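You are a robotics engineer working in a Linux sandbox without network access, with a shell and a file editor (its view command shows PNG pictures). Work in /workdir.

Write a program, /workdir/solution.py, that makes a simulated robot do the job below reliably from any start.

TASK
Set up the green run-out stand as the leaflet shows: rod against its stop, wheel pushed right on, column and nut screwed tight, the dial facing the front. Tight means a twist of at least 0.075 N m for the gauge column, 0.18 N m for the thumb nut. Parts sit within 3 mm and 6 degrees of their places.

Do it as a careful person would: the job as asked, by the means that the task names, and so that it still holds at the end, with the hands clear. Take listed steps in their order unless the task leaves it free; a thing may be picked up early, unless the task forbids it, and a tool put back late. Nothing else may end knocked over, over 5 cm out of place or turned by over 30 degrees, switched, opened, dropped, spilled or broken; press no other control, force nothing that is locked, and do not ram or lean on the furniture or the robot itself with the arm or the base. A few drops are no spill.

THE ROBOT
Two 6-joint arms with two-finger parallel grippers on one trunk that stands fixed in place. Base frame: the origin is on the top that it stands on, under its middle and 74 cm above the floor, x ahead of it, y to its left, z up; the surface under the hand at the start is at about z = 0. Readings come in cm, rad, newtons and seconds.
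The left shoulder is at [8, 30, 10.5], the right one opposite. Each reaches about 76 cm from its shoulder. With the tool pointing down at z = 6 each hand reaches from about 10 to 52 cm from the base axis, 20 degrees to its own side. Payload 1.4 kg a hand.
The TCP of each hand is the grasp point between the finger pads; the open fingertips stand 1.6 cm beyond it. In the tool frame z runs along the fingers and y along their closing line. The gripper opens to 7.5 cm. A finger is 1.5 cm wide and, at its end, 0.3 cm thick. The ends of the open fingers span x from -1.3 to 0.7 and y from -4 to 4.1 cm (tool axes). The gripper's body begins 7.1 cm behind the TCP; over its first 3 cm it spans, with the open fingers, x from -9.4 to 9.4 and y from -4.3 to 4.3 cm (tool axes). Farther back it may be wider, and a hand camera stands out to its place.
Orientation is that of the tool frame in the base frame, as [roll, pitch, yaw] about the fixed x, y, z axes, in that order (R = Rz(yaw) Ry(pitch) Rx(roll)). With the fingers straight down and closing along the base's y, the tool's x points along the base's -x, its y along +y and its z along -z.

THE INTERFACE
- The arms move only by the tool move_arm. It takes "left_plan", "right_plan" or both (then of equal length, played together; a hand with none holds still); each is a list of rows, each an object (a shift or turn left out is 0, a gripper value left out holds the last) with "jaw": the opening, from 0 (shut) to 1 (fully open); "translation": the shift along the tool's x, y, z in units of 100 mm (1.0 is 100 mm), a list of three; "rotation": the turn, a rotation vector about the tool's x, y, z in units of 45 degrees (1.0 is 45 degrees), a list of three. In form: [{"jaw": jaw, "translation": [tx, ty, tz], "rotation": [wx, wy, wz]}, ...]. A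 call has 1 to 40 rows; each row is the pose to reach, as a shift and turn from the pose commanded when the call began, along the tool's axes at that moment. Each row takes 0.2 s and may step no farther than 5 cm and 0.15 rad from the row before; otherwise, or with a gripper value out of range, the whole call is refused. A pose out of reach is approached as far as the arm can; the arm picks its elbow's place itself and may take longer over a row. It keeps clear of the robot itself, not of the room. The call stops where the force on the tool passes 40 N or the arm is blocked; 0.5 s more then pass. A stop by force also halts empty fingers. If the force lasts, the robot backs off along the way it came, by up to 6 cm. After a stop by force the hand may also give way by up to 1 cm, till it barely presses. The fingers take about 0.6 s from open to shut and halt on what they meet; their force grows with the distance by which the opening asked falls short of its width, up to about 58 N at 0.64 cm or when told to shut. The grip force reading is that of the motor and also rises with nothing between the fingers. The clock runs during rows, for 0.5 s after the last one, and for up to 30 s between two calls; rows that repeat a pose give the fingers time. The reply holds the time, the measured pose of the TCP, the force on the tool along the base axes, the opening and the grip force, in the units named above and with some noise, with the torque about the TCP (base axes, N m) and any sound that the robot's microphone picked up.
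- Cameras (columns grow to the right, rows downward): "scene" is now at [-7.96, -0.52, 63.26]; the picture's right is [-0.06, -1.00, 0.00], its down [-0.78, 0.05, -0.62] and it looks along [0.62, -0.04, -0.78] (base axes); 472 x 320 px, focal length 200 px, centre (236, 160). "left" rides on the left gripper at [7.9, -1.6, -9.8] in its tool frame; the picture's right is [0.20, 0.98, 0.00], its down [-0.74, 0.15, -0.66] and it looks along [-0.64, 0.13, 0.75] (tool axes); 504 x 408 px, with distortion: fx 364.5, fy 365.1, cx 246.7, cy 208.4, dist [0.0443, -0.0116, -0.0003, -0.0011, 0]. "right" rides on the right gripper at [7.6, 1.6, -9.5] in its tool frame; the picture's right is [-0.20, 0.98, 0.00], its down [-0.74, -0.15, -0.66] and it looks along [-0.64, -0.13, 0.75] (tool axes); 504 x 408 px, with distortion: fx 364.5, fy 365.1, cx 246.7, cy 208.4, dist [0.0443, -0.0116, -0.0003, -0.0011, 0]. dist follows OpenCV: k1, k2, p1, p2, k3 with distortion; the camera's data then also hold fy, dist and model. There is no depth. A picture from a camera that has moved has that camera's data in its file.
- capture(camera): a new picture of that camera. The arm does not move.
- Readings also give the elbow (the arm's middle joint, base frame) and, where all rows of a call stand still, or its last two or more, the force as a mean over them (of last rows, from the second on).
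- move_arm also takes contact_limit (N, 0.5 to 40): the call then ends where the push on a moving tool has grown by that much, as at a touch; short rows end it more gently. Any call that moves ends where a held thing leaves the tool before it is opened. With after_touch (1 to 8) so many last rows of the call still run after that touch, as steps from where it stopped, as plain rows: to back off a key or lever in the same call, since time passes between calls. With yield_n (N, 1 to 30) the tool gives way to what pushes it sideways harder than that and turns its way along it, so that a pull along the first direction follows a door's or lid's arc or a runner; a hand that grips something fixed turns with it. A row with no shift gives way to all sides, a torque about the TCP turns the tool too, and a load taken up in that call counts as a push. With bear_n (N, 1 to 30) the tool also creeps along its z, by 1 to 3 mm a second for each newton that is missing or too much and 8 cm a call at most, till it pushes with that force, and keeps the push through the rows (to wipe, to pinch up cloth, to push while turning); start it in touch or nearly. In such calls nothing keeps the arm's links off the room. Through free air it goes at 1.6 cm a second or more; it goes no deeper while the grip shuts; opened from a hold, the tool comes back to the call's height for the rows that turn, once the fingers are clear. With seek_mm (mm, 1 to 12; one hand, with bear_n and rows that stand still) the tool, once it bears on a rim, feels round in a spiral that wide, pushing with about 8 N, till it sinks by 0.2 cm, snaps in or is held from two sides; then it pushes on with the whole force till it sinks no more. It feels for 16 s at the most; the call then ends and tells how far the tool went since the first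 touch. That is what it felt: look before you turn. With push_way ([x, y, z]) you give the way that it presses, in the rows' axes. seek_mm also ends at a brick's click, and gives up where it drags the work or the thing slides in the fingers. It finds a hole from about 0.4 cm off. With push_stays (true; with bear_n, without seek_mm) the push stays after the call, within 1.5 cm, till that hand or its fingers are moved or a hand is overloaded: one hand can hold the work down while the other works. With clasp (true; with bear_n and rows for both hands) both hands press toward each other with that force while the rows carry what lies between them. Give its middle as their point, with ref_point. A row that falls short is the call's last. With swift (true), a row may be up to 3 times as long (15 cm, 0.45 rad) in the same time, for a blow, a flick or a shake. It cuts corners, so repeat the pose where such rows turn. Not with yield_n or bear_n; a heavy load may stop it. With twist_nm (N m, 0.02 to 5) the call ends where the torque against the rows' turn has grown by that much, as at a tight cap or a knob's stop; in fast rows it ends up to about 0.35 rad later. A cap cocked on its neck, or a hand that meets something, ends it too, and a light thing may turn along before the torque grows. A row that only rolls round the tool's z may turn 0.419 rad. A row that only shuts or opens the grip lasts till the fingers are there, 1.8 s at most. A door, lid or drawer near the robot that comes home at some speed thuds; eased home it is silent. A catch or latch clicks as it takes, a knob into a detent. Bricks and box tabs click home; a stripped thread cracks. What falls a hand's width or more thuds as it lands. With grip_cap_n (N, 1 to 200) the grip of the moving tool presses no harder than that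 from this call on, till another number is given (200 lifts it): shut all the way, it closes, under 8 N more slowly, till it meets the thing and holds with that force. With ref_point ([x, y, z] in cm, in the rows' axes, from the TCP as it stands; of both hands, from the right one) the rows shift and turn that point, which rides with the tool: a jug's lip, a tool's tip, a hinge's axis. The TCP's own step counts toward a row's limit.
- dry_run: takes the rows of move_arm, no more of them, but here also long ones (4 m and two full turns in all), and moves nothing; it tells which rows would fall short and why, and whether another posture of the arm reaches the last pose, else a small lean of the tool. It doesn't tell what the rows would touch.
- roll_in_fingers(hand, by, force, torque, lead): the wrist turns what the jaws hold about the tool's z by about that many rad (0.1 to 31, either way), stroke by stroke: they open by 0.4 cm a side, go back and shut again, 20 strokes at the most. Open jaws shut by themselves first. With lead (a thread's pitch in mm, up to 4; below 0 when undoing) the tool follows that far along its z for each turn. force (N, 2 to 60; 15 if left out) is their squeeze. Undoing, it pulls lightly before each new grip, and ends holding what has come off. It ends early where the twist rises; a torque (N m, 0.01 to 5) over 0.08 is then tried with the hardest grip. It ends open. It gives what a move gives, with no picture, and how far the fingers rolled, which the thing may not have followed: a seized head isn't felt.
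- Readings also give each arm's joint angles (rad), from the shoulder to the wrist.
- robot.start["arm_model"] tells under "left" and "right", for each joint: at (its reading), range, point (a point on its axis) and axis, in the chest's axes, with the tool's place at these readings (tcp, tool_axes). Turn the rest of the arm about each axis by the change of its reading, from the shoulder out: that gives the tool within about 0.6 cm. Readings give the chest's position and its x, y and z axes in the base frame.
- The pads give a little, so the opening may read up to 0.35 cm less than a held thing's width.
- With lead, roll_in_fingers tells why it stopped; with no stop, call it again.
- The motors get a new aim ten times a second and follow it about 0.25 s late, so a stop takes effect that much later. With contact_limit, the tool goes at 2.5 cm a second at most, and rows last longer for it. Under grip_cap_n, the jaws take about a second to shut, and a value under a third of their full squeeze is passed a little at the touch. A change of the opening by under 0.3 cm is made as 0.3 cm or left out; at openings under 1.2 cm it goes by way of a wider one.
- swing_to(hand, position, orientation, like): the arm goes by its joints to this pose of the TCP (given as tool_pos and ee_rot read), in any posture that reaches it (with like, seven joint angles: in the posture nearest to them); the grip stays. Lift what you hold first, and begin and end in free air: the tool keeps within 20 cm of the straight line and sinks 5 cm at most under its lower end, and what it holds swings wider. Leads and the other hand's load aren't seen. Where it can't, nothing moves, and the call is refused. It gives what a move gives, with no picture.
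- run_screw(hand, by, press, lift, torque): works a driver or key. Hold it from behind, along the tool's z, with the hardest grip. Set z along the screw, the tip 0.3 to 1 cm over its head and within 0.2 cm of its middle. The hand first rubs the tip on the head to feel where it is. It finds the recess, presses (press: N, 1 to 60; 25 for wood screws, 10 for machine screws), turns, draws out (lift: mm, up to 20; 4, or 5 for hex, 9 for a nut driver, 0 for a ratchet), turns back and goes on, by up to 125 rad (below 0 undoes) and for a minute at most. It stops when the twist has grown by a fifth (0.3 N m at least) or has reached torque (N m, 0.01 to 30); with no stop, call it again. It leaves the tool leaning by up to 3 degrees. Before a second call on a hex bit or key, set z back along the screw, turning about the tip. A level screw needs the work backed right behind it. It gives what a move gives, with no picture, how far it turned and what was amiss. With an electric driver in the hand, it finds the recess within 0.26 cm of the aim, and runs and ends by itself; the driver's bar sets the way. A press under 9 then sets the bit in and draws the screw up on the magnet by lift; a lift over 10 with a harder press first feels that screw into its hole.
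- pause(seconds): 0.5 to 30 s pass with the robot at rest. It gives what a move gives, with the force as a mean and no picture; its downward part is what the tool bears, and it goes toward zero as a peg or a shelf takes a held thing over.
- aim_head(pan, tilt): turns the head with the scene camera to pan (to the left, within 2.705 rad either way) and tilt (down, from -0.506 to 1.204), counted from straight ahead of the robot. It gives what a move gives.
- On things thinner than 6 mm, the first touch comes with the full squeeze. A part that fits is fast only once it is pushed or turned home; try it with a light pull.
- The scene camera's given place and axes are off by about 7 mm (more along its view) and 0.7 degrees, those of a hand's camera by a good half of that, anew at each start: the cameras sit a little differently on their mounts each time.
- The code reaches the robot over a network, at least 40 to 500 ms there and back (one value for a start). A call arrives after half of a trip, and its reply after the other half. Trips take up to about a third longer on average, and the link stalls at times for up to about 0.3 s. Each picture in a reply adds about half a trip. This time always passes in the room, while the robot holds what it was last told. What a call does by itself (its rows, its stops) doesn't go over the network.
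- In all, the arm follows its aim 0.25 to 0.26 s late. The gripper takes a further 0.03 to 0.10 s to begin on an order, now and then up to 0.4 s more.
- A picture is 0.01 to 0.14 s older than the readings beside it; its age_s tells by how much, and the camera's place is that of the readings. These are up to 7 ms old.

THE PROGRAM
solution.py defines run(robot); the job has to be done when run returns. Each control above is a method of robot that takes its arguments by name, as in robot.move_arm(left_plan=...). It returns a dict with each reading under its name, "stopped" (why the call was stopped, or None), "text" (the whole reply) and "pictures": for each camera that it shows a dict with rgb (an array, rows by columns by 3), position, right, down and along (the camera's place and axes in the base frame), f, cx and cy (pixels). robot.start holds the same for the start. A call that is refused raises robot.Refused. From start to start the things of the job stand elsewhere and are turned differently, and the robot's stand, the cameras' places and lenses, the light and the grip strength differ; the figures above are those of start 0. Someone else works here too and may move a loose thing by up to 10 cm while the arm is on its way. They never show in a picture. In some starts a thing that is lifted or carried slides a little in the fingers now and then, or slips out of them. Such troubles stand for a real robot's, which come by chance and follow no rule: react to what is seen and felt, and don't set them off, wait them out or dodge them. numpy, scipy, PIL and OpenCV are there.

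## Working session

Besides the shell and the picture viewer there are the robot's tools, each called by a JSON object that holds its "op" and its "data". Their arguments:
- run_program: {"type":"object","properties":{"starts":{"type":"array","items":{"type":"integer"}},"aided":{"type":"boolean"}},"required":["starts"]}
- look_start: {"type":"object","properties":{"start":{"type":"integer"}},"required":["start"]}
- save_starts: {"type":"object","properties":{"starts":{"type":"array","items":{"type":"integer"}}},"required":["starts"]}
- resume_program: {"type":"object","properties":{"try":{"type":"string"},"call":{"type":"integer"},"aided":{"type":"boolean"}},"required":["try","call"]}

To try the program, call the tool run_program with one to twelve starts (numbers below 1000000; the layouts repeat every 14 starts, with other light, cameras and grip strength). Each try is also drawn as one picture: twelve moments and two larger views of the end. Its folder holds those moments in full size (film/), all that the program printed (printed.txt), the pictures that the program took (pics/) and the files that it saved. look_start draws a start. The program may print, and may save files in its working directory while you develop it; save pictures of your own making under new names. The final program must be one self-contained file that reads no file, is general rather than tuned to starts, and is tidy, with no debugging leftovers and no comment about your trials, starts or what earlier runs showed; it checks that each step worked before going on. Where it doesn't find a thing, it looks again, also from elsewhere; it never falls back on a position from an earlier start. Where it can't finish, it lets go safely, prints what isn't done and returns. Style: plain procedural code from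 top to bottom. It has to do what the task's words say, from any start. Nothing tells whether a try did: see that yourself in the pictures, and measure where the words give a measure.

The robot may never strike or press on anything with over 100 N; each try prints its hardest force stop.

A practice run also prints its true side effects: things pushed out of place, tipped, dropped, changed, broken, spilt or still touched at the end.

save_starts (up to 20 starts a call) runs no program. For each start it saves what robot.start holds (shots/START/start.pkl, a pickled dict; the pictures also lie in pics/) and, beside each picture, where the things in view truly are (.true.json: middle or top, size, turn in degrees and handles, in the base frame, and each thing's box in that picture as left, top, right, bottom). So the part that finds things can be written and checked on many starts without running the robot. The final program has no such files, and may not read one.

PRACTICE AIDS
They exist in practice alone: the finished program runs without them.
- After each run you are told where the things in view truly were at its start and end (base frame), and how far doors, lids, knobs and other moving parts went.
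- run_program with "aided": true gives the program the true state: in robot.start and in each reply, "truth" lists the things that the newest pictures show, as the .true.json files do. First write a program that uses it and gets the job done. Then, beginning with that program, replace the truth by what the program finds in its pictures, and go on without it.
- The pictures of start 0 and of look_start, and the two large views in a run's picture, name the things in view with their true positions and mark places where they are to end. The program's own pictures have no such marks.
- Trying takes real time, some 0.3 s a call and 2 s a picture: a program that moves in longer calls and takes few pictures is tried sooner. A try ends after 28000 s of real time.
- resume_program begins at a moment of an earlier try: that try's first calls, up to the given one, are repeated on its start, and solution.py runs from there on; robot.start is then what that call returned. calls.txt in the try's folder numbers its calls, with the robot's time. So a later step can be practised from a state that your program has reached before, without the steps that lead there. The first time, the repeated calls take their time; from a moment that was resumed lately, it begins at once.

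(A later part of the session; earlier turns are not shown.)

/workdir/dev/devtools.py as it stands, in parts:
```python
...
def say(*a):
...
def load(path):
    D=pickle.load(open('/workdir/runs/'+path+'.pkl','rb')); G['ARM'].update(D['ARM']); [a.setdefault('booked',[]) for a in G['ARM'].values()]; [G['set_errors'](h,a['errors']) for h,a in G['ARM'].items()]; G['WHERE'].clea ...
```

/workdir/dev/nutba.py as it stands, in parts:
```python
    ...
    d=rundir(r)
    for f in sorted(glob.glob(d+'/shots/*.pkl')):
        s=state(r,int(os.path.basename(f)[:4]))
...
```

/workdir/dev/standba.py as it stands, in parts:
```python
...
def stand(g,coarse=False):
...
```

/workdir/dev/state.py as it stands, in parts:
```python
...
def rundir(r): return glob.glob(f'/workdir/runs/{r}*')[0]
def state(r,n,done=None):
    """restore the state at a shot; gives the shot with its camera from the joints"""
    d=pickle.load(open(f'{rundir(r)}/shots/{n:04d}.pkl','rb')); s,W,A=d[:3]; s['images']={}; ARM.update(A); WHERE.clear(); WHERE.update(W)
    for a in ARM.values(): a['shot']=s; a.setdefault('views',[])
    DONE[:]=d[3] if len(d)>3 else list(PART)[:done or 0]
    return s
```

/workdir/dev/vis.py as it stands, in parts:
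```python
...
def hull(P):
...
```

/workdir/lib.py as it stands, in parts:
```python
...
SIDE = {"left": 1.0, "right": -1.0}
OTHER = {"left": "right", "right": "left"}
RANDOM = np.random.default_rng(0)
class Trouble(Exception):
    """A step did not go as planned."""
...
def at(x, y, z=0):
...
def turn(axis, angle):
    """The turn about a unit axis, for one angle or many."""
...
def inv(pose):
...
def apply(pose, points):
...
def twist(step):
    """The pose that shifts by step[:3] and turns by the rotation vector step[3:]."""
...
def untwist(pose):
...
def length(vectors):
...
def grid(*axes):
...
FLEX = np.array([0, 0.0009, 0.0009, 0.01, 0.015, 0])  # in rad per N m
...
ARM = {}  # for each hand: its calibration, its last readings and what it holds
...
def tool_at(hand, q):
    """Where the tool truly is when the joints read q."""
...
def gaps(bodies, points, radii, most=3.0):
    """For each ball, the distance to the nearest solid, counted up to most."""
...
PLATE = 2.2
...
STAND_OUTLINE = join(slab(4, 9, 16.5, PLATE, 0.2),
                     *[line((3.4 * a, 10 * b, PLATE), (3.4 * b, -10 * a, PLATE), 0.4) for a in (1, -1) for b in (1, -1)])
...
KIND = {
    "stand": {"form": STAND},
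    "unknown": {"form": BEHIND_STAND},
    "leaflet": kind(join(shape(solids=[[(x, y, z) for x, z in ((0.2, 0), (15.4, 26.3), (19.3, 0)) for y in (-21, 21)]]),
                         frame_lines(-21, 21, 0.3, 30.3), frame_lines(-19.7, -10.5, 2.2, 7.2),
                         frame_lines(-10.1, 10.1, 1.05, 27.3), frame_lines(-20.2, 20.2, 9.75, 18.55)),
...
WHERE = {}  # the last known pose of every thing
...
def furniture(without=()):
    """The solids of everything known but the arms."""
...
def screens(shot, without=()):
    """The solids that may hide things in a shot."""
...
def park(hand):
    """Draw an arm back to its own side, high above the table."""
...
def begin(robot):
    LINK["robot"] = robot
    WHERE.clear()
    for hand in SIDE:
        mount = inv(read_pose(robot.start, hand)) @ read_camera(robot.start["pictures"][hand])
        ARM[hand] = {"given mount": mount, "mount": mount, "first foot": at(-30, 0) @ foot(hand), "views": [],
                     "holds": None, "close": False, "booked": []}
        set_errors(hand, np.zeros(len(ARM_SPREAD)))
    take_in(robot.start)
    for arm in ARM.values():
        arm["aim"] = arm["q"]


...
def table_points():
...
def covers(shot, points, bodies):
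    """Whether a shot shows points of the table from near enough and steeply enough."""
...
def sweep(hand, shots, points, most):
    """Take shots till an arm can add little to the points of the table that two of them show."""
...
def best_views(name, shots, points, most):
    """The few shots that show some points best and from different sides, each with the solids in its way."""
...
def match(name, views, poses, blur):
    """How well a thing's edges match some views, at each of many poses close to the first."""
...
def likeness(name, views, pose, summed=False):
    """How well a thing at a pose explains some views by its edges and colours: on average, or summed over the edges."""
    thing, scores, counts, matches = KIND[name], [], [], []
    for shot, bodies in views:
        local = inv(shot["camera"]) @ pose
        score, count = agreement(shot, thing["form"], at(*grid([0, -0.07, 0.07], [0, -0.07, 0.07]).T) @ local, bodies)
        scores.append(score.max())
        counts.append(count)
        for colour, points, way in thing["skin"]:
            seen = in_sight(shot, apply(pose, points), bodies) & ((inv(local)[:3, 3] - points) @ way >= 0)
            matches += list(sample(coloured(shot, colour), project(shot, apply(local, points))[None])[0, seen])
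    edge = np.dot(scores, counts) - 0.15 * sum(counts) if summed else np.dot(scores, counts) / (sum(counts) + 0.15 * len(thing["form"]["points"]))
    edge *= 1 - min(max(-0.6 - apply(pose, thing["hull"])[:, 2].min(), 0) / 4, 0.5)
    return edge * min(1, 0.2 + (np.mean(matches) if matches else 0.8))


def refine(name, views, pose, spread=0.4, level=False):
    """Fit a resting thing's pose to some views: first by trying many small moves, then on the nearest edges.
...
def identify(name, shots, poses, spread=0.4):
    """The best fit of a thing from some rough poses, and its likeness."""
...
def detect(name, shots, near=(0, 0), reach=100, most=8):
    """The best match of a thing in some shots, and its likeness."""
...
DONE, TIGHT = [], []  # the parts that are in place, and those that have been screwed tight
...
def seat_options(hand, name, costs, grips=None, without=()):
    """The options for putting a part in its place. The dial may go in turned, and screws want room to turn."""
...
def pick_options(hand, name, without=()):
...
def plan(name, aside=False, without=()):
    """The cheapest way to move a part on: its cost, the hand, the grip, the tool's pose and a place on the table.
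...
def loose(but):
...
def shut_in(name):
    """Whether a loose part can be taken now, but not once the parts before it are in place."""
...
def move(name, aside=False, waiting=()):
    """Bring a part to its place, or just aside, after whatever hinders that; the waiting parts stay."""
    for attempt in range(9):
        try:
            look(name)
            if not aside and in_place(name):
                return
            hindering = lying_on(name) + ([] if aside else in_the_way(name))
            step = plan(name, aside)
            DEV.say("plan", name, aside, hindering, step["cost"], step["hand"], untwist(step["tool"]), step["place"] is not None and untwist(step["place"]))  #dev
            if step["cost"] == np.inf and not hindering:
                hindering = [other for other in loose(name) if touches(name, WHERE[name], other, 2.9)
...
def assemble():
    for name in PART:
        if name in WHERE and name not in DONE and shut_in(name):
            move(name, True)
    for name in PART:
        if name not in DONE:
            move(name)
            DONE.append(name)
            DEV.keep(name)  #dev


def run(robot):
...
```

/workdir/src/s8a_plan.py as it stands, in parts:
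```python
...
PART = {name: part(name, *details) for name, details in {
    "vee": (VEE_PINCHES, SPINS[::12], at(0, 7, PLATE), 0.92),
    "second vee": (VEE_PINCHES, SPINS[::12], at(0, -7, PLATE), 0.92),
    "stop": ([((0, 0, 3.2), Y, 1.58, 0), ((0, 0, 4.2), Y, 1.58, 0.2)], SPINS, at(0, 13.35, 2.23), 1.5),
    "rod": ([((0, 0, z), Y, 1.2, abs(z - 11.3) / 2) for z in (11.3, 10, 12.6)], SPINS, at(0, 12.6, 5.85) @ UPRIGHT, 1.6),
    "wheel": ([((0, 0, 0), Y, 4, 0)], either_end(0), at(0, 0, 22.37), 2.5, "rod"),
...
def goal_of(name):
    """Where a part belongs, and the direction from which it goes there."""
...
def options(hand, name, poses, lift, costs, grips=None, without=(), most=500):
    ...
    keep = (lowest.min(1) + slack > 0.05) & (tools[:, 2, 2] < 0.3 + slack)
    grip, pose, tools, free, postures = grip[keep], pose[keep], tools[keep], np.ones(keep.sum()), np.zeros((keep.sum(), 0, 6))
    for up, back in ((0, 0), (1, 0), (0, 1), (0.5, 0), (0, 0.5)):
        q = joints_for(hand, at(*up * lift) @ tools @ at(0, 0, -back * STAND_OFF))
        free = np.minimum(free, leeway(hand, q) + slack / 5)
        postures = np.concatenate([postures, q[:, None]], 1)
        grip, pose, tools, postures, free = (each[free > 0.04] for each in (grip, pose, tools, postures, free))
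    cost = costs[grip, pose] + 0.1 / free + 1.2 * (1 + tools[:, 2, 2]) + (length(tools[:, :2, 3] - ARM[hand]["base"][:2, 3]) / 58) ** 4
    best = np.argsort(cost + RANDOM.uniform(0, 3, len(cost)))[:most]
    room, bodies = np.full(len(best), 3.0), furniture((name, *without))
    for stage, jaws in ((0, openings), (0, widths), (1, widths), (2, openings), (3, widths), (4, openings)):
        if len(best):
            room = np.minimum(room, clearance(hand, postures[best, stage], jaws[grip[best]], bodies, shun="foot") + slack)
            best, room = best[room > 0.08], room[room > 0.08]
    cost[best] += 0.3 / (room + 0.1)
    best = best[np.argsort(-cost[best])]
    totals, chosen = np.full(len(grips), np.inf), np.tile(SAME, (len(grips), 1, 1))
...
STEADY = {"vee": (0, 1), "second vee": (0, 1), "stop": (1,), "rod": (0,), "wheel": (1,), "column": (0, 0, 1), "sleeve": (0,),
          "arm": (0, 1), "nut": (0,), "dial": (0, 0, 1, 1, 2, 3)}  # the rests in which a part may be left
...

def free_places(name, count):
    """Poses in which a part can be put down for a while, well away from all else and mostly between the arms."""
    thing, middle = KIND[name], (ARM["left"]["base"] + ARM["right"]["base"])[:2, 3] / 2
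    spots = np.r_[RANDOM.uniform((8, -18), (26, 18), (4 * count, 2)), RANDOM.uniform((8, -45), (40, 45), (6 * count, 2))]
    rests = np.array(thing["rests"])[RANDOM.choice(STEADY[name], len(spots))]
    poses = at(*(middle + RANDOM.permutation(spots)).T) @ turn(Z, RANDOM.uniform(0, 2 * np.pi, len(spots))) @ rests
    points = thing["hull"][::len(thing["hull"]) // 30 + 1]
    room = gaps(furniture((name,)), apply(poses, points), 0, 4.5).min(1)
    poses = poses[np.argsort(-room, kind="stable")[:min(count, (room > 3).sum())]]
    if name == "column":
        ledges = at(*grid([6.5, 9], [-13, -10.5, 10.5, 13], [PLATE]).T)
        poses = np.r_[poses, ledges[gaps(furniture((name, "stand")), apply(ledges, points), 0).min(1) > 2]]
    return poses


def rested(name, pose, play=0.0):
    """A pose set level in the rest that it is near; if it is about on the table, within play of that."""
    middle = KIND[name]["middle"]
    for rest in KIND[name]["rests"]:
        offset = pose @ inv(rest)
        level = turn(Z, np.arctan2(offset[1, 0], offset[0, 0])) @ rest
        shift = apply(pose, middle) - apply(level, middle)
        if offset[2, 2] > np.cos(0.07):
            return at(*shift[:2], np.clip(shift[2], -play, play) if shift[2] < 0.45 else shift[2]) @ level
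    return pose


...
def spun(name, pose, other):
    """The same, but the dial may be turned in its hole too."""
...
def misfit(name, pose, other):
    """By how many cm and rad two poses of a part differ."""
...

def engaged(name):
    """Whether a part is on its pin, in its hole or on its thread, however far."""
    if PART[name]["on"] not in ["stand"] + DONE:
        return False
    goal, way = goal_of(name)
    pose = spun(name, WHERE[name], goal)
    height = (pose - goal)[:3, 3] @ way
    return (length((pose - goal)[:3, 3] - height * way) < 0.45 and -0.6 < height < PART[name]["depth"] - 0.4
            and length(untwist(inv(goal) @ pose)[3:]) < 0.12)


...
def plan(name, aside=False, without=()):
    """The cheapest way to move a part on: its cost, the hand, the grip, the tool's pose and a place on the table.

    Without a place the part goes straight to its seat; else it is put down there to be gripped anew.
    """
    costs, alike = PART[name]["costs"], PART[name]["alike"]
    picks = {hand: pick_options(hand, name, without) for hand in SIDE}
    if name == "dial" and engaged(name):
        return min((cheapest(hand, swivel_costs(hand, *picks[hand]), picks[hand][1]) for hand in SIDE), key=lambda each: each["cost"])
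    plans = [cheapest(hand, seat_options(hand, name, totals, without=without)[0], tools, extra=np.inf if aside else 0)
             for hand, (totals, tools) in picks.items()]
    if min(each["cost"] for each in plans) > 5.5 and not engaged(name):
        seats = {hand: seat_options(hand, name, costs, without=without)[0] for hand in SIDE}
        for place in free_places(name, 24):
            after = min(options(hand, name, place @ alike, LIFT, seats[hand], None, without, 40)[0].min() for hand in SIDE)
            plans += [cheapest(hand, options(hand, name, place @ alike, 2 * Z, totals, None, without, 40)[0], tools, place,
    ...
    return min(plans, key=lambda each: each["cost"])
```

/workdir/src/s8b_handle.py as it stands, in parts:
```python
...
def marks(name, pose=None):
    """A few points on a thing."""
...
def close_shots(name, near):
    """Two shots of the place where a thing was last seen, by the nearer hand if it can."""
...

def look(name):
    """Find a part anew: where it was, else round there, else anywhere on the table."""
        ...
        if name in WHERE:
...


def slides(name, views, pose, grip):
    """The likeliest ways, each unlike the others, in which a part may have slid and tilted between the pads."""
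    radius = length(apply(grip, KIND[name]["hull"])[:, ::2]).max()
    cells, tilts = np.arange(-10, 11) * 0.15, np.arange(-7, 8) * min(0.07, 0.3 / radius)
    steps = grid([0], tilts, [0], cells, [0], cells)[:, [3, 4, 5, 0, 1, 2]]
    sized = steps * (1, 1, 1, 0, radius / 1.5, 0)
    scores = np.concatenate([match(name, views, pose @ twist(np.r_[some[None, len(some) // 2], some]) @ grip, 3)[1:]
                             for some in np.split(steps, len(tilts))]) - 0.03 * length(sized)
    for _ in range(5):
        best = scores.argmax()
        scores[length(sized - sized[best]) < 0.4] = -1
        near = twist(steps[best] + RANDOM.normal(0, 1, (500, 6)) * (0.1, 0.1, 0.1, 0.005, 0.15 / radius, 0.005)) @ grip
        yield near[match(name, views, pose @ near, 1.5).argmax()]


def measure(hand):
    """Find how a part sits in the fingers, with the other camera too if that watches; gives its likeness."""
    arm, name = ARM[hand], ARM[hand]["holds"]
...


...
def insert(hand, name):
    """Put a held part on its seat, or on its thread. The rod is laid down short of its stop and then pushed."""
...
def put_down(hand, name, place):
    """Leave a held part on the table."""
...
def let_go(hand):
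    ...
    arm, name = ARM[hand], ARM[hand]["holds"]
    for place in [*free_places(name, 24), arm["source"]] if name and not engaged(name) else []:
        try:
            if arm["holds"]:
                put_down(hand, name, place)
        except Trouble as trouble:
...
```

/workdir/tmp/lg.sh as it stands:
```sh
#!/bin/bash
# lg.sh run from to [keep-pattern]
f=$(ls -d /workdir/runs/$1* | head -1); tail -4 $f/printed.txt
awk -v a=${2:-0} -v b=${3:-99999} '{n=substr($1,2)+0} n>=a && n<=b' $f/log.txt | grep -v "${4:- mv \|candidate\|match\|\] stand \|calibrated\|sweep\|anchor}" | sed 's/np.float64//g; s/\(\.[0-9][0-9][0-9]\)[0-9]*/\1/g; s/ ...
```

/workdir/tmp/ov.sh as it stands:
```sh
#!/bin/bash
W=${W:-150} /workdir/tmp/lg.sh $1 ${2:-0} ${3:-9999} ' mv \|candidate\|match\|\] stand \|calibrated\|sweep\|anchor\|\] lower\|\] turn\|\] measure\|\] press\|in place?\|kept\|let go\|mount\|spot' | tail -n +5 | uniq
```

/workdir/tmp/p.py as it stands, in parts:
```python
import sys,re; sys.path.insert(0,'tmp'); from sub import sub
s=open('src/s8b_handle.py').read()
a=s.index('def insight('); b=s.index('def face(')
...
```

```bash
cd /workdir && for r in 032_start1 032_start2 032_start3; do W=130 tmp/ov.sh $r 60 240 | grep -v found; echo; done
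```

```text
[95 271s] look vee 0.741 [-12.99 1.827 0.005 -0.007 -0.002 1.898] ((0.050), (0.004))
[95 271s] plan vee False [] 1.383 left [-13.096 2.107 2.507 1.745 2.436 -0.153] False
[97 279s] stand-off vee 0.736 0.045 0.007 [-13.012 1.875 0.005 -0. 0. 1.901]
[105 289s] gripped vee 2.57 2.6
[110 302s] held vee [-0.07 6.953 4.833 -0.004 -0.003 0.001]
[119 314s] inserted vee 0 -0.023
[127 331s] look vee 0.839 [-0.018 7.015 2.19 0. -0.004 -0.005] ((0.041), (0.005))
[131 340s] look second vee 0.789 [-14.686 13.962 -0.006 0.001 0. 1.867] ((0.050), (0.004))
[131 340s] plan second vee False [] 2.255 right [-14.553 13.532 2.376 -2.225 1.648 0.596] False
[131 340s] no route left [ 0. -0.35 1.45 1.3 1.571 0. ]
[131 340s] no route left [-0.4 -0.35 1.45 1.3 1.571 0. ]
[131 340s] no route left [-0.8 -0.35 1.45 1.3 1.571 0. ]
[131 340s] no route left [-1.3 -0.35 1.45 1.3 1.571 0. ]
[142 356s] gripped second vee 0.0 2.6
[142 356s] trouble the fingers did not close on the second vee
[150 372s] look second vee 0.796 [-14.647 13.964 0.01 -0.003 -0.007 1.867] ((0.027), (0.006))
[150 372s] plan second vee False [] 2.254 right [-14.528 13.529 2.376 -2.226 1.647 0.596] False
[150 372s] no route left [ 0. -0.35 1.45 1.3 1.571 0. ]
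[150 372s] no route left [-0.4 -0.35 1.45 1.3 1.571 0. ]
[150 372s] no route left [-0.8 -0.35 1.45 1.3 1.571 0. ]
[150 372s] no route left [-1.3 -0.35 1.45 1.3 1.571 0. ]
[161 391s] gripped second vee 0.0 2.6
[161 391s] trouble the fingers did not close on the second vee
[169 408s] look second vee 0.772 [-14.633 13.981 -0.015 0.012 -0.006 -1.273] ((0.025), (0.012))
[169 408s] plan second vee False [] 2.255 right [-14.524 13.542 2.376 -2.227 1.646 0.597] False
[169 408s] no route left [ 0. -0.35 1.45 1.3 1.571 0. ]
[169 408s] no route left [-0.4 -0.35 1.45 1.3 1.571 0. ]
[169 408s] no route left [-0.8 -0.35 1.45 1.3 1.571 0. ]
[169 408s] no route left [-1.3 -0.35 1.45 1.3 1.571 0. ]
[171 415s] stand-off second vee 0.635 0.044 0.012 [-14.702 13.954 -0.015 -0. -0. -1.272]
[180 424s] gripped second vee 0.0 2.6
[180 424s] trouble the fingers did not close on the second vee
[184 430s] no route left [ 0. -0.35 1.45 1.3 1.571 0. ]
[184 430s] no route left [-0.4 -0.35 1.45 1.3 1.571 0. ]
[184 430s] no route left [-0.8 -0.35 1.45 1.3 1.571 0. ]
[184 430s] no route left [-1.3 -0.35 1.45 1.3 1.571 0. ]
[184 430s] no route right [0.833 0.569 1.583 0.764 0.474 1.344]
[188 445s] look second vee 0.736 [-14.686 13.992 0.005 0.004 -0.002 1.866] ((0.040), (0.004))
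[188 445s] plan second vee False [] 2.255 right [-14.553 13.556 2.376 -2.224 1.649 0.596] False
[188 445s] no route left [ 0. -0.35 1.45 1.3 1.571 0. ]
[188 445s] no route left [-0.4 -0.35 1.45 1.3 1.571 0. ]
[188 445s] no route left [-0.8 -0.35 1.45 1.3 1.571 0. ]
[188 445s] no route left [-1.3 -0.35 1.45 1.3 1.571 0. ]
[190 453s] stand-off second vee 0.662 0.025 0.004 [-14.708 13.986 0.005 -0. 0. 1.867]
[199 462s] gripped second vee 0.0 2.6
[199 462s] trouble the fingers did not close on the second vee
[207 480s] look second vee 0.813 [-14.684 13.959 0.017 -0.001 0. -1.276] ((0.037), (0.001))
[207 480s] plan second vee False [] 2.254 right [-14.553 13.532 2.376 -2.224 1.649 0.596] False
[207 480s] no route left [ 0. -0.35 1.45 1.3 1.571 0. ]
[207 480s] no route left [-0.4 -0.35 1.45 1.3 1.571 0. ]
[207 480s] no route left [-0.8 -0.35 1.45 1.3 1.571 0. ]
[207 480s] no route left [-1.3 -0.35 1.45 1.3 1.571 0. ]
[209 487s] stand-off second vee 0.724 0.022 0.002 [-14.693 13.942 0.017 0. 0. -1.274]
[218 496s] gripped second vee 0.0 2.6
[218 496s] trouble the fingers did not close on the second vee
[226 513s] look second vee 0.815 [-14.665 13.967 -0.011 -0.001 -0.002 1.866] ((0.042), (0.002))
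[226 513s] plan second vee False [] 2.254 right [-14.539 13.536 2.376 -2.224 1.649 0.596] False
[229 522s] stand-off second vee 0.632 0.264 0.004 [-14.783 14.203 -0.011 -0. 0. 1.862]
[235 530s] gripped second vee 2.57 2.6
[240 545s] held second vee [-0.472 -6.786 5.054 -0.001 -0.028 3.14 ]

[96 270s] look vee 0.582 [-9.152 37.916 4.705 -2.131 -2.287 -0.014] ((0.218), (0.019))
[96 270s] plan vee False [] inf left [0. 0. 0. 0. 0. 0.] False
[96 270s] trouble no hand can get at the vee
[100 278s] look vee 0.478 [-9.183 37.991 4.573 -2.129 -2.299 -0.017] ((0.149), (0.009))
[100 278s] search vee 14 0.638
[104 288s] look vee 0.777 [-8.998 38.107 0.128 0.013 0.006 -1.497] ((0.276), (0.010))
[104 288s] plan vee False [] 1.402 left [-8.992 37.883 2.55 -2.302 2.138 -0. ] False
[106 293s] stand-off vee 0.722 0.131 0.014 [-9.089 37.972 0.127 0. 0. -1.494]
[110 299s] gripped vee 2.58 2.6
[115 314s] held vee [-0.091 7.156 4.609 0.02 0.014 -3.14 ]
[125 328s] inserted vee 0 -0.033
[133 346s] look vee 0.78 [-0.02 6.949 2.18 -0.01 0.01 3.134] ((0.062), (0.005))
[137 356s] look second vee 0.758 [29.239 31.248 0.28 -0.005 -0.015 1.056] ((0.443), (0.021))
[137 356s] plan second vee False [] 2.623 left [28.881 31.427 2.848 0.713 2.709 -0.126] False
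[139 360s] stand-off second vee -0.002 0.103 0.034 [29.247 31.285 0.2 -0. -0. 1.026]
[139 360s] trouble the second vee is not where it was
[143 370s] look second vee 0.006 [28.507 30.407 0.243 0.007 0.002 0.98 ] ((1.086), (0.078))
[143 370s] search second vee 14 0.761
[147 381s] look second vee 0.757 [38.017 33.575 0.517 -0.003 -0.02 0.919] ((0.204), (0.005))
[147 381s] plan second vee False [] inf left [0. 0. 0. 0. 0. 0.] False
[147 381s] trouble no hand can get at the second vee
[151 390s] look second vee 0.762 [38.052 33.447 0.525 -0.001 -0.019 0.918] ((0.136), (0.002))
[151 390s] plan second vee False [] inf left [0. 0. 0. 0. 0. 0.] False
[151 390s] trouble no hand can get at the second vee
[155 400s] look second vee 0.752 [38.05 33.482 0.455 0.003 -0.018 0.916] ((0.075), (0.004))
[155 400s] plan second vee False [] inf left [0. 0. 0. 0. 0. 0.] False
[155 400s] trouble no hand can get at the second vee
[159 410s] look second vee 0.761 [37.922 33.574 0.517 -0.017 -0.017 0.916] ((0.208), (0.018))
[159 410s] plan second vee False [] inf left [0. 0. 0. 0. 0. 0.] False
[159 410s] trouble no hand can get at the second vee
[163 421s] look second vee 0.741 [37.839 33.458 0.647 -0.019 -0.016 0.91 ] ((0.189), (0.007))
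[163 421s] plan second vee False [] inf left [0. 0. 0. 0. 0. 0.] False
[163 421s] trouble no hand can get at the second vee
[167 431s] look second vee 0.587 [37.991 33.745 0.505 0.003 -0.019 0.925] ((0.323), (0.026))
[167 431s] plan second vee False [] inf left [0. 0. 0. 0. 0. 0.] False
[167 431s] trouble no hand can get at the second vee
[171 441s] look second vee 0.49 [37.907 33.57 0.501 -0. -0.014 0.921] ((0.180), (0.006))
[171 441s] plan second vee False [] inf left [0. 0. 0. 0. 0. 0.] False
[171 441s] trouble no hand can get at the second vee
[175 452s] look second vee 0.572 [37.848 33.723 0.567 0.002 -0.015 0.923] ((0.171), (0.002))
[175 452s] plan second vee False [] inf left [0. 0. 0. 0. 0. 0.] False
[175 452s] trouble no hand can get at the second vee

[81 186s] no route right [ 0.556 -0.596 2.396 1.385 2.507 -1.123]
[98 266s] look vee 0.613 [-16.694 15.595 -0.075 0.002 0.009 -0.861] ((0.262), (0.008))
[98 266s] plan vee False [] 1.556 left [-16.811 15.736 2.55 -1.311 -2.855 -0. ] False
[100 269s] stand-off vee -0.006 0.259 0.313 [-16.451 15.708 -0.075 0. 0. -0.548]
[100 269s] trouble the vee is not where it was
[104 278s] look vee 0.025 [-16.931 16.279 -0.119 -0.004 0.01 -0.711] ((0.740), (0.150))
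[104 278s] search vee 14 0.72
[108 287s] look vee 0.717 [-14.625 10.554 0.046 0.002 0.011 -0.857] ((0.153), (0.014))
[108 287s] plan vee False [] 1.478 left [-14.799 10.762 2.507 1.238 2.711 -0.108] False
[110 290s] stand-off vee 0.695 0.015 0.011 [-14.588 10.536 0.046 -0. -0. -0.857]
[113 294s] gripped vee 2.58 2.6
[118 307s] held vee [ 0.03 6.688 4.863 0.013 -0.009 -3.141]
[128 319s] inserted vee 0 -0.03
[136 337s] look vee 0.698 [ 0.076 7.039 2.162 0.006 0.006 -3.139] ((0.066), (0.007))
[140 344s] look second vee 0.716 [-15.307 23.666 0.178 -0.007 -0.032 -2.743] ((0.265), (0.034))
[140 344s] plan second vee False [] 2.439 right [-15.132 23.3 2.776 -2.321 1.541 0.622] False
[140 344s] no route left [ 0. -0.35 1.45 1.3 1.571 0. ]
[140 344s] no route left [-0.4 -0.35 1.45 1.3 1.571 0. ]
[140 344s] no route left [-0.8 -0.35 1.45 1.3 1.571 0. ]
[140 344s] no route left [-1.3 -0.35 1.45 1.3 1.571 0. ]
[142 352s] stand-off second vee 0.664 0.214 0.025 [-15.445 23.888 0.178 0. -0. -2.736]
[151 360s] gripped second vee 0.0 5.6
[151 360s] trouble the fingers did not close on the second vee
[159 379s] look second vee 0.753 [-15.132 23.726 0.053 -0.013 -0.011 0.402] ((0.336), (0.017))
[159 379s] plan second vee False [] 2.443 right [-14.982 23.335 2.776 -2.324 1.537 0.623] False
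[159 379s] no route left [ 0. -0.35 1.45 1.3 1.571 0. ]
[159 379s] no route left [-0.4 -0.35 1.45 1.3 1.571 0. ]
[159 379s] no route left [-0.8 -0.35 1.45 1.3 1.571 0. ]
[159 379s] no route left [-1.3 -0.35 1.45 1.3 1.571 0. ]
[161 387s] stand-off second vee 0.629 0.422 0.019 [-15.498 24.01 0.053 -0. -0. 0.41 ]
[170 396s] gripped second vee 0.0 5.6
[170 396s] trouble the fingers did not close on the second vee
[178 413s] look second vee 0.735 [-15.187 23.945 -0.009 0.013 -0.003 0.403] ((0.331), (0.014))
[178 413s] plan second vee False [] 2.452 right [-15.012 23.506 2.776 -2.325 1.536 0.623] False
[181 422s] stand-off second vee 0.636 0.168 0.013 [-15.323 24.011 -0.009 0. -0. 0.403]
[190 432s] gripped second vee 5.54 5.6
[195 446s] held second vee [-0.161 -7.044 4.686 0.021 -0.004 0.003]
[205 458s] inserted second vee 0 -0.056
[213 474s] look second vee 0.721 [ 0.05 -6.989 2.178 -0.002 -0.006 -0.014] ((0.103), (0.013))
[217 482s] look stop 0.714 [ 14.427 -31.106 1.128 -0.015 -0.007 0.054] ((0.173), (0.018))
[217 482s] plan stop False [] 1.82 right [ 14.035 -30.978 5.776 0.289 2.779 -0.051] False
[219 488s] stand-off stop 0.725 0.158 0.017 [ 14.486 -30.928 1.128 -0. -0. 0.005]
[225 496s] gripped stop 1.5 1.58
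[230 511s] held stop [ 0.102 13.449 5.321 -0.003 -0.026 1.049]
[240 523s] inserted stop 0 0.023
```

```bash
cd /workdir/dev && export OMP_NUM_THREADS=1 OPENBLAS_NUM_THREADS=1 && cat > mv.py <<'E'
# which things moved, by the truth in the shots
from state import *
import os
for r in sys.argv[1:]:
    last={}
    for f in sorted(glob.glob(rundir(r)+'/shots/*.pkl')):
        s,W,A=pickle.load(open(f,'rb'))[:3]; held=[a['holds'] for a in A.values() if a['holds']]
        T={}
        for t in s['truth'] or []: T.setdefault(t['name'],[]).append((*t['centre'],t['yaw']))
        for k,L in T.items():
            for c in L:
                old=last.setdefault(k,[])
                if old and min(length(np.subtract(c,o)[:3]) for o in old)>.35 and not any(h.split()[-1]==DEV.SHORT.get(k) for h in held): print(r,os.path.basename(f)[:4],k,c,'was',old[-2:])
                if c not in old: old.append(c)
E
python mv.py 032_start1 032_start2 032_start3 032_start4 032_start5 | cut -c1-170
```

```text
032_start1 0006 dowelled vee block (15.3, 20.5, 2.3, 17.0) was [(17.0, 8.3, 2.3, 19.0)]
032_start1 0125 dowelled vee block (30.0, 13.5, 4.5, 90.0) was [(15.3, 20.5, 2.3, 17.0), (29.9, 13.4, 7.1, 90.0)]
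032_start1 0152 gauge arm (22.4, 0.0, 0.7, -12.0) was [(20.0, -5.7, 0.7, -12.0)]
032_start1 0256 dowelled vee block (30.0, -0.5, 4.5, -90.0) was [(30.0, 13.5, 4.5, 90.0), (29.5, -0.3, 7.4, -90.0)]
032_start1 0292 end stop (30.0, 19.9, 4.9, -109.0) was [(41.6, -22.6, 3.7, -122.0), (30.0, 19.8, 7.9, -126.0)]
032_start1 0333 test rod (30.0, 7.8, 6.8, -90.0) was [(43.2, 38.0, 3.2, -101.0), (29.8, 7.1, 9.1, -90.0)]
032_start1 0368 test rod (30.0, 7.2, 5.9, -90.0) was [(30.0, 7.8, 6.8, -90.0), (29.8, 6.7, 9.7, -88.0)]
032_start1 0403 turning wheel (30.1, -3.2, 5.8, -90.0) was [(35.6, 35.5, 4.2, -101.0), (30.1, -7.4, 5.9, -89.0)]
032_start1 0430 gauge column (39.5, -3.4, 7.3, -93.0) was [(29.8, -28.3, 1.0, 42.0), (38.5, -3.9, 8.7, -93.0)]
032_start1 0546 gauge column (37.0, 6.5, 7.3, -45.0) was [(39.5, -3.4, 7.3, -93.0), (36.7, 6.3, 10.2, -45.0)]
032_start1 0590 height sleeve (37.0, 6.5, 6.9, -98.0) was [(7.8, -15.4, 2.5, 155.0), (36.7, 6.6, 16.9, -97.0)]
032_start1 0623 gauge arm (36.0, 6.5, 10.1, -90.0) was [(22.4, 0.0, 0.7, -12.0), (35.9, 6.5, 15.1, -90.0)]
032_start1 0718 thumb nut (37.0, 6.5, 12.4, -50.0) was [(37.1, 6.5, 13.9, -53.0), (37.1, 6.7, 13.7, -52.0)]
032_start2 0006 dowelled vee block (15.8, 49.3, 2.3, 4.0) was [(54.0, 42.7, 2.3, 150.0)]
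032_start2 0131 dowelled vee block (25.0, 18.5, 4.5, -90.0) was [(15.8, 49.3, 2.3, 4.0), (24.9, 18.6, 6.9, -90.0)]
032_start2 0139 dowelled vee block (62.7, 44.9, 2.3, 143.0) was [(24.9, 18.6, 6.9, -90.0), (25.0, 18.5, 4.5, -90.0)]
032_start3 0006 dowelled vee block (14.9, 20.2, 2.3, -67.0) was [(13.5, 11.9, 2.3, 40.0)]
032_start3 0100 dowelled vee block (15.4, 7.0, 2.3, 41.0) was [(13.5, 11.9, 2.3, 40.0), (14.9, 20.2, 2.3, -67.0)]
032_start3 0134 dowelled vee block (30.0, 3.5, 4.5, 90.0) was [(15.4, 7.0, 2.3, 41.0), (30.0, 3.2, 7.2, 90.0)]
032_start3 0211 dowelled vee block (30.0, -10.5, 4.5, -91.0) was [(30.0, 3.5, 4.5, 90.0), (29.8, -10.6, 7.0, -90.0)]
032_start3 0246 end stop (30.0, 9.8, 4.9, -49.0) was [(44.4, -34.4, 3.6, -121.0), (30.0, 9.9, 7.9, -49.0)]
032_start3 0284 test rod (30.0, -2.9, 5.9, -90.0) was [(41.0, 27.9, 3.2, -72.0), (30.0, -2.9, 8.7, -90.0)]
032_start3 0325 turning wheel (30.0, -13.3, 5.8, -90.0) was [(36.0, 22.1, 4.2, -72.0), (30.0, -17.5, 6.5, -89.0)]
032_start3 0354 gauge column (27.7, -31.3, 0.9, -6.0) was [(18.7, -34.5, 0.9, -140.0), (27.2, -31.1, 3.1, -11.0)]
032_start3 0381 gauge column (37.0, -15.9, 7.3, -117.0) was [(27.7, -31.3, 0.9, -6.0), (36.2, -16.6, 9.4, -118.0)]
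032_start3 0506 gauge column (37.0, -3.5, 7.3, -73.0) was [(37.0, -15.9, 7.3, -117.0), (37.2, -3.6, 10.2, -73.0)]
032_start3 0548 height sleeve (37.0, -3.5, 6.9, -176.0) was [(41.2, -41.9, 2.5, 176.0), (37.0, -3.7, 16.5, -175.0)]
032_start3 0580 gauge arm (31.6, -40.2, 0.7, 175.0) was [(12.2, -10.2, 0.7, -139.0), (31.4, -40.0, 2.5, 174.0)]
032_start3 0613 gauge arm (35.9, -3.5, 10.1, -90.0) was [(31.6, -40.2, 0.7, 175.0), (36.2, -3.8, 14.4, -90.0)]
032_start3 0802 thumb nut (37.0, -3.5, 11.6, -12.0) was [(19.7, -19.5, 0.8, -73.0), (36.7, -3.3, 15.2, 18.0)]
032_start3 0833 dial gauge (33.4, -43.5, 1.0, 27.0) was [(47.8, -6.7, 1.4, 111.0), (32.6, -43.3, 2.9, 28.0)]
032_start3 0870 dial gauge (29.9, -3.5, 12.0, -96.0) was [(33.4, -43.5, 1.0, 27.0), (29.7, -4.1, 16.6, -89.0)]
032_start4 0010 dowelled vee block (14.7, -0.8, 2.3, -105.0) was [(16.7, 12.2, 2.3, -7.0)]
032_start4 0136 dowelled vee block (30.0, -16.5, 4.5, -90.0) was [(14.7, -0.8, 2.3, -105.0), (29.5, -16.6, 6.9, -90.0)]
032_start4 0171 dowelled vee block (30.0, -30.5, 4.5, 90.0) was [(30.0, -16.5, 4.5, -90.0), (30.0, -30.4, 7.1, 90.0)]
032_start4 0205 end stop (30.0, -10.2, 4.9, -70.0) was [(39.3, -57.4, 3.7, -109.0), (29.8, -10.6, 7.5, -70.0)]
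032_start4 0245 test rod (33.4, -62.3, 0.6, -91.0) was [(47.4, 11.9, 3.2, -101.0), (29.8, -23.0, 8.5, -90.0)]
032_start5 0008 dowelled vee block (14.7, 16.8, 2.3, 3.0) was [(18.5, 31.1, 2.3, -91.0)]
032_start5 0122 dowelled vee block (30.0, 18.5, 4.5, -90.0) was [(14.7, 16.8, 2.3, 3.0), (29.9, 18.4, 7.1, -90.0)]
032_start5 0162 dowelled vee block (30.0, 4.5, 4.5, 90.0) was [(30.0, 18.5, 4.5, -90.0), (29.9, 4.2, 6.6, 90.0)]
032_start5 0201 end stop (30.0, 24.9, 4.9, 135.0) was [(45.1, -21.8, 3.6, 141.0), (30.0, 24.6, 7.5, 135.0)]
032_start5 0238 test rod (30.0, 12.0, 5.9, -90.0) was [(40.9, 47.1, 3.2, -115.0), (30.4, 12.2, 9.4, -90.0)]
```

```bash
cd /workdir/dev && export OMP_NUM_THREADS=1 OPENBLAS_NUM_THREADS=1 && cat > t.py <<'E'
from state import *
S.FLEX[:]=0
s=state('032_start2',151); DONE[:]=['vee']
for k,M in WHERE.items(): print(k,untwist(M))
print(ARM['left']['base'][:3,3])
name='second vee'
for h in SIDE:
    c,T=pick_options(h,name); ok=np.isfinite(c); print(h,ok.sum(),c.min())
    for i in np.nonzero(ok)[0][:12]: print(i,c[i],untwist(T[i]),np.degrees(np.arccos(-T[i,2,2])))
    print('seat',seat_options(h,name,c)[0].min())
print(plan(name))
E
python t.py
```

```text
stand [0. 0. 0. 0. 0. 0.]
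leaflet [22.166 -0.951  0.388 -0.     0.     0.003]
cradle [10.934 32.944 -0.047  0.001 -0.002  0.126]
board [  8.268 -33.355   0.006   0.      0.003   0.067]
vee [-0.02   6.949  2.18  -0.01   0.01   3.134]
second vee [38.017 33.575  0.517 -0.003 -0.02   0.919]
stop [  4.232 -33.564   1.14    0.012   0.007   0.023]
wheel [ 8.213 28.433  4.152  1.566  0.094  0.102]
rod [12.847 45.213  3.268  1.57   0.097  0.1  ]
sleeve [  6.122 -41.752   0.013  -0.004  -0.01   -0.039]
nut [ -2.733 -26.596  -0.05    0.      0.014   0.033]
dial [ 11.427 -22.376   1.086  -0.595  -1.48   -0.652]
arm [ 18.125 -11.293  -0.018  -0.001   0.002   1.546]
column [-11.167 -22.903   1.454   0.402  -2.143  -1.915]
[-18.989  18.943   0.   ]
left 8 4.616587621652837
374 5.445657089917647 [37.188 34.166  3.752  0.733  2.172 -0.342] 49.999999999999986
401 4.910966906549726 [37.254 34.116  3.617  0.733  2.172 -0.342] 49.999999999999986
430 4.616587621652902 [37.35  34.043  3.45   0.733  2.172 -0.342] 49.999999999999986
458 4.624827076058917 [37.543 33.896  3.117  0.733  2.172 -0.342] 49.999999999999986
515 5.445657089917646 [37.188 34.166  3.752  0.733  2.172 -0.342] 49.99999999999998
544 4.910966906549522 [37.254 34.116  3.617  0.733  2.172 -0.342] 49.99999999999998
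572 4.616587621652837 [37.35  34.043  3.45   0.733  2.172 -0.342] 49.99999999999998
597 4.624827076058961 [37.543 33.896  3.117  0.733  2.172 -0.342] 49.99999999999998
seat inf
right 0 inf
seat inf
{'cost': np.float64(inf), 'hand': 'left', 'grip': np.int64(0), 'tool': array([[1., 0., 0., 0.],
       [0., 1., 0., 0.],
       [0., 0., 1., 0.],
       [0., 0., 0., 1.]]), 'place': None}
```

```bash
cd /workdir && export OMP_NUM_THREADS=1 OPENBLAS_NUM_THREADS=1 && python - <<'E'
import sys; sys.path.insert(0,'tmp'); from sub import sub
# slides, tidier
s=open('src/s8b_handle.py').read()
a=s.index('def slides('); b=s.index('def measure(hand):')
s=s[:a]+'''def slides(name, views, pose, grip):
    """The likeliest ways, each unlike the others, in which a part may have slid and tilted between the pads."""
    radius = length(apply(grip, KIND[name]["hull"])[:, ::2]).max()
    cells = 0.15 * np.r_[0:11, -10:0]
    steps = np.array([grid(cells, [0], cells, [0], [tilt], [0]) for tilt in np.arange(-7, 8) * min(0.07, 0.3 / radius)])
    scores = np.concatenate([match(name, views, pose @ twist(some) @ grip, 3) for some in steps])
    steps = steps.reshape(-1, 6)
    sized = steps * (1, 1, 1, 0, radius / 1.5, 0)
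    scores -= 0.03 * length(sized)
    for _ in range(5):
        best = scores.argmax()
        scores[length(sized - sized[best]) < 0.4] = -1
        near = twist(steps[best] + RANDOM.normal(0, 1, (500, 6)) * (0.1, 0.05, 0.1, 0.005, 0.15 / radius, 0.005)) @ grip
        yield near[match(name, views, pose @ near, 1.5).argmax()]


'''+s[b:]
a=s.index('def look(name):'); b=s.index('def slides(')
s=s[:a]+'''def recognise(name, shots):
    """The best fit of a part about where it was left, and how well its edges match. Over its seat it may have sunk."""
    views, poses = best_views(name, shots, marks(name), 5), [WHERE[name]]
    if not views:
        return 0, WHERE[name]
    if engaged(name, 1.0, 3.0):
        goal, way = goal_of(name)
        sunk = at(*np.outer(np.arange(0, PART[name]["depth"] + 2, 0.1), way).T) @ spun(name, goal, WHERE[name])
        poses = [refine(name, views, pose, 0.15) for pose in poses + [sunk[match(name, views, sunk, 1.5).argmax()]]]
    else:
        poses = [identify(name, shots, [rested(name, WHERE[name], 0.2)])[1]]
    return max(((match(name, views, pose[None], 0)[0], pose) for pose in poses), key=lambda each: each[0])


def follow(name, shots):
    """Notice in some shots, if they show it, that a loose part has been moved a little way."""
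    points = marks(name)
    if any(covers(shot, points, screens(shot, (name,))).mean() > 0.7 for shot in shots):
        if recognise(name, shots)[0] < 0.4 * KIND[name]["sure"]:
            score, pose = detect(name, shots, points.mean(0)[:2], 12, 3)
            DEV.say("follow", name, score, pose is not None and untwist(pose))  #dev
            if score > 0.8 * KIND[name]["sure"]:
                WHERE[name] = pose


def look(name):
    """Find a part anew: where it was, else round there, else anywhere on the table."""
    enough = 0.72 * KIND[name]["sure"]
    for reach in (14, 25, 100, 100, 100):
        shots, score, pose, middle = [], 0, None, (0, 0)
        if name in WHERE:
            shots, middle = close_shots(name, 19), marks(name).mean(0)[:2]
            for other in loose(name):
                follow(other, shots)
            score, pose = recognise(name, shots)
            DEV.say("look", name, score, untwist(pose), misfit(name, pose, WHERE[name]))  #dev
            if score > enough + 0.12:
                WHERE[name] = pose
                return
            shots += close_shots(name, 33) if reach > 14 else []
        if reach > 25 or name not in WHERE:
            reach = 100
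            for hand in SIDE:
                park(OTHER[hand])
                sweep(hand, shots, table_points(), 12)
        other, found = detect(name, shots, middle, reach)
        DEV.say("search", name, reach, other, found is not None and untwist(found))  #dev
        if score > max(enough, other - 0.05):
            WHERE[name] = pose
            return
        if other > max(0.8 * enough, score + 0.05):
            WHERE[name] = found
    raise Trouble(f"the {name} is nowhere to be seen")


'''+s[b:]
open('src/s8b_handle.py','w').write(s)
sub('s8a','''def engaged(name):
    """Whether a part is on its pin, in its hole or on its thread, however far."""''','''def engaged(name, astray=0.45, above=-0.4):
    """Whether a part is on its pin, in its hole or on its thread, however far; or just so near to that."""''')
sub('s8a','''    return (length((pose - goal)[:3, 3] - height * way) < 0.45 and -0.6 < height < PART[name]["depth"] - 0.4
            and length(untwist(inv(goal) @ pose)[3:]) < 0.12)''','''    return (length((pose - goal)[:3, 3] - height * way) < astray and -0.6 < height < PART[name]["depth"] + above
            and length(untwist(inv(goal) @ pose)[3:]) < 0.27 * astray)''')
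sub('s7','''    edge *= 1 - min(max(-0.6 - apply(pose, thing["hull"])[:, 2].min(), 0) / 4, 0.5)
''','''    hull = apply(pose, thing["hull"])
    edge *= 1 - np.clip(-0.6 - hull[:, 2].min(), 0, 2) / 4 - np.clip(-0.3 - gaps(STAND_OUTLINE, hull, 0).min(), 0, 0.5)
''')
# places
s=open('src/s8a_plan.py').read()
a=s.index('def free_places('); b=s.index('def rested(')
s=s[:a]+'''def roomiest(name, poses, count, without=()):
    """Some of a part's poses that are well away from all else."""
    room = gaps(furniture((name, *without)), marks(name, poses), 0, 4.5).min(1)
    return poses[np.argsort(-room, kind="stable")[:min(count, (room > 3).sum())]]


def free_places(name, count):
    """Poses in which a part can be put down for a while, mostly between the arms. The column may stand on the stand."""
    middle = (ARM["left"]["base"] + ARM["right"]["base"])[:2, 3] / 2
    spots = np.r_[RANDOM.uniform((8, -18), (26, 18), (4 * count, 2)), RANDOM.uniform((8, -45), (40, 45), (6 * count, 2))]
    rests = np.array(KIND[name]["rests"])[RANDOM.choice(STEADY[name], len(spots))]
    poses = at(*(middle + RANDOM.permutation(spots)).T) @ turn(Z, RANDOM.uniform(0, 2 * np.pi, len(spots))) @ rests
    ledges = at(*grid([6.5, 9], [-13, -10.5, 10.5, 13], [PLATE]).T)
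    return [*roomiest(name, poses, count), *roomiest(name, ledges, 8 * (name == "column"), ("stand",))]


def nearer_places(name, count):
    """Poses in which a part that is on the table would lie as it does, but in easier reach."""
    points = marks(name)
    if points[:, 2].min() > 0.9:
        return []
    base = min((arm["base"][:2, 3] for arm in ARM.values()), key=lambda base: length(base - points[0, :2]))
    shifts = RANDOM.uniform(0.2, 0.8, (10 * count, 1)) * (base + RANDOM.uniform((20, -20), (30, 20), (10 * count, 2)) - points[0, :2])
    return list(roomiest(name, at(*shifts.T, -apply(WHERE[name], KIND[name]["hull"])[:, 2].min()) @ WHERE[name], count))


'''+s[b:]
open('src/s8a_plan.py','w').write(s)
sub('s8a','for place in free_places(name, 24):','for place in free_places(name, 24) + nearer_places(name, 8):')
sub('s8a','''    best = np.argsort(cost + RANDOM''','''    for failed in ARM[hand]["failed"]:
        cost += 1.5 * (length(tools[:, :3, 3] - failed[:3, 3]) < 12) * ((tools[:, :3, :3] * failed[:3, :3]).sum((1, 2)) > 2.85)
    best = np.argsort(cost + RANDOM''')
sub('s6','"holds": None, "close": False, "booked": []}','"holds": None, "close": False, "booked": [], "failed": []}')
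sub('s8b','''    for place in [*free_places(name, 24), arm["source"]] if name and not engaged(name) else []:
        try:
            if arm["holds"]:
                put_down(hand, name, place)''','''    arm["failed"] += [tool_at(hand, q) for q in arm["booked"][:1]]
    places = free_places(name, 24) + [arm["source"]] if name and not engaged(name) else []
    for place in [at(0, 0, z) @ place for z in (0, 0.7, 1.5) for place in places]:
        try:
            if arm["holds"]:
                put_down(hand, name, place)''')
sub('s9','''    for attempt in range(9):
        try:''','''    for attempt in range(5 if aside else 12):
        try:''')
sub('s9','''        if name in WHERE and name not in DONE and shut_in(name):
            move(name, True)
''','''        if name in WHERE and name not in DONE and shut_in(name):
            try:
                move(name, True)
            except Trouble as trouble:
                print(f"Going on, though {trouble}.")
''')
sub('s9','''            DONE.append(name)
''','''            DONE.append(name)
            for arm in ARM.values():
                arm["failed"] = []
''')
sub('dev/devtools.py',"[a.setdefault('booked',[]) for","[a.setdefault(k,[]) for k in ('booked','failed') for")
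sub('dev/data.py',"[a.setdefault('booked',[]) for","[a.setdefault(k,[]) for k in ('booked','failed') for")
sub('dev/state.py',"a.setdefault('views',[])","a.setdefault('views',[]); a.setdefault('failed',[])")
E
python build.py lib; cd dev; python t.py | tail -5; (python det.py 0 1 2 3 4 5 6 > ../tmp/o1 &  python det.py 7 8 9 10 11 12 13 > ../tmp/o2; wait); cat ../tmp/o1 ../tmp/o2
```

```text
2020 lines
seat inf
{'cost': np.float64(inf), 'hand': 'left', 'grip': np.int64(0), 'tool': array([[1., 0., 0., 0.],
       [0., 1., 0., 0.],
       [0., 0., 1., 0.],
       [0., 0., 0., 1.]]), 'place': None}
0 lea 81 cra 37(13) boa 64 vee 75 sec 75 sto 79 whe 67 rod 71 sle 87 nut 82 dia 62 arm 84 col 48 54s
1 lea 77 cra 36 boa 64 vee 78 sec 78 sto 81 whe 77 rod 71 sle 89 nut 49(17) dia 65 arm 90 col 52 56s
2 lea 74 cra 39(4) boa 70 vee 77 sec 68 sto 83 whe 75 rod 74 sle 82(18) nut 80 dia 57 arm 84 col 49 55s
3 lea 76 cra 41 boa 68 vee 70 sec 67 sto 72 whe 69 rod 53 sle 84(28) nut 80 dia 61 arm 83 col 41(39) 61s
4 lea 78 cra 41(14) boa 64 vee 69 sec 73 sto 75 whe 78 rod 60 sle 83(21) nut 82 dia 56 arm 82 col 58 48s
5 lea 78 cra 50 boa 64 vee 78 sec 72 sto 74 whe 84 rod 58 sle 88 nut 84 dia 54 arm 86 col 48 46s
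6 lea 67 cra 48(15) boa 59 vee 74 sec 74 sto 77 whe 69 rod 69 sle 89 nut 81 dia 49(9) arm 89 col 64 93s
7 lea 69 cra 42(2) boa 57 vee 73 sec 70 sto 76 whe 74 rod 61 sle 85(25) nut 80 dia 65 arm 81 col 41(35) 67s
8 lea 74(12) cra 37(19) boa 63 vee 76 sec 76 sto 80 whe 70 rod 67 sle 88(21) nut 80 dia 60 arm 88 col 63 61s
9 lea 74 cra 34(7) boa 67 vee 66 sec 74 sto 69 whe 73 rod 71 sle 87 nut 49(25) dia 61(13) arm 89 col 58(17) 81s
10 lea 76 cra 44 boa 37(29) vee 67 sec 73 sto 77 whe 74 rod 60 sle 82(26) nut 77 dia 57 arm 86 col 59 63s
11 lea 77(10) cra 46 boa 61 vee 68 sec 65 sto 70 whe 83 rod 59 sle 83(18) nut 87 dia 59 arm 70 col 60 54s
12 lea 69 cra 41 boa 60 vee 78 sec 79 sto 78 whe 78 rod 70 sle 91 nut 72 dia 62 arm 88 col 52 59s
13 lea 77 cra 40(12) boa 68 vee 74 sec 71 sto 79 whe 72 rod 73 sle 88 nut 63 dia 35(35)!!60 arm 80 col 64(33) 122s
```

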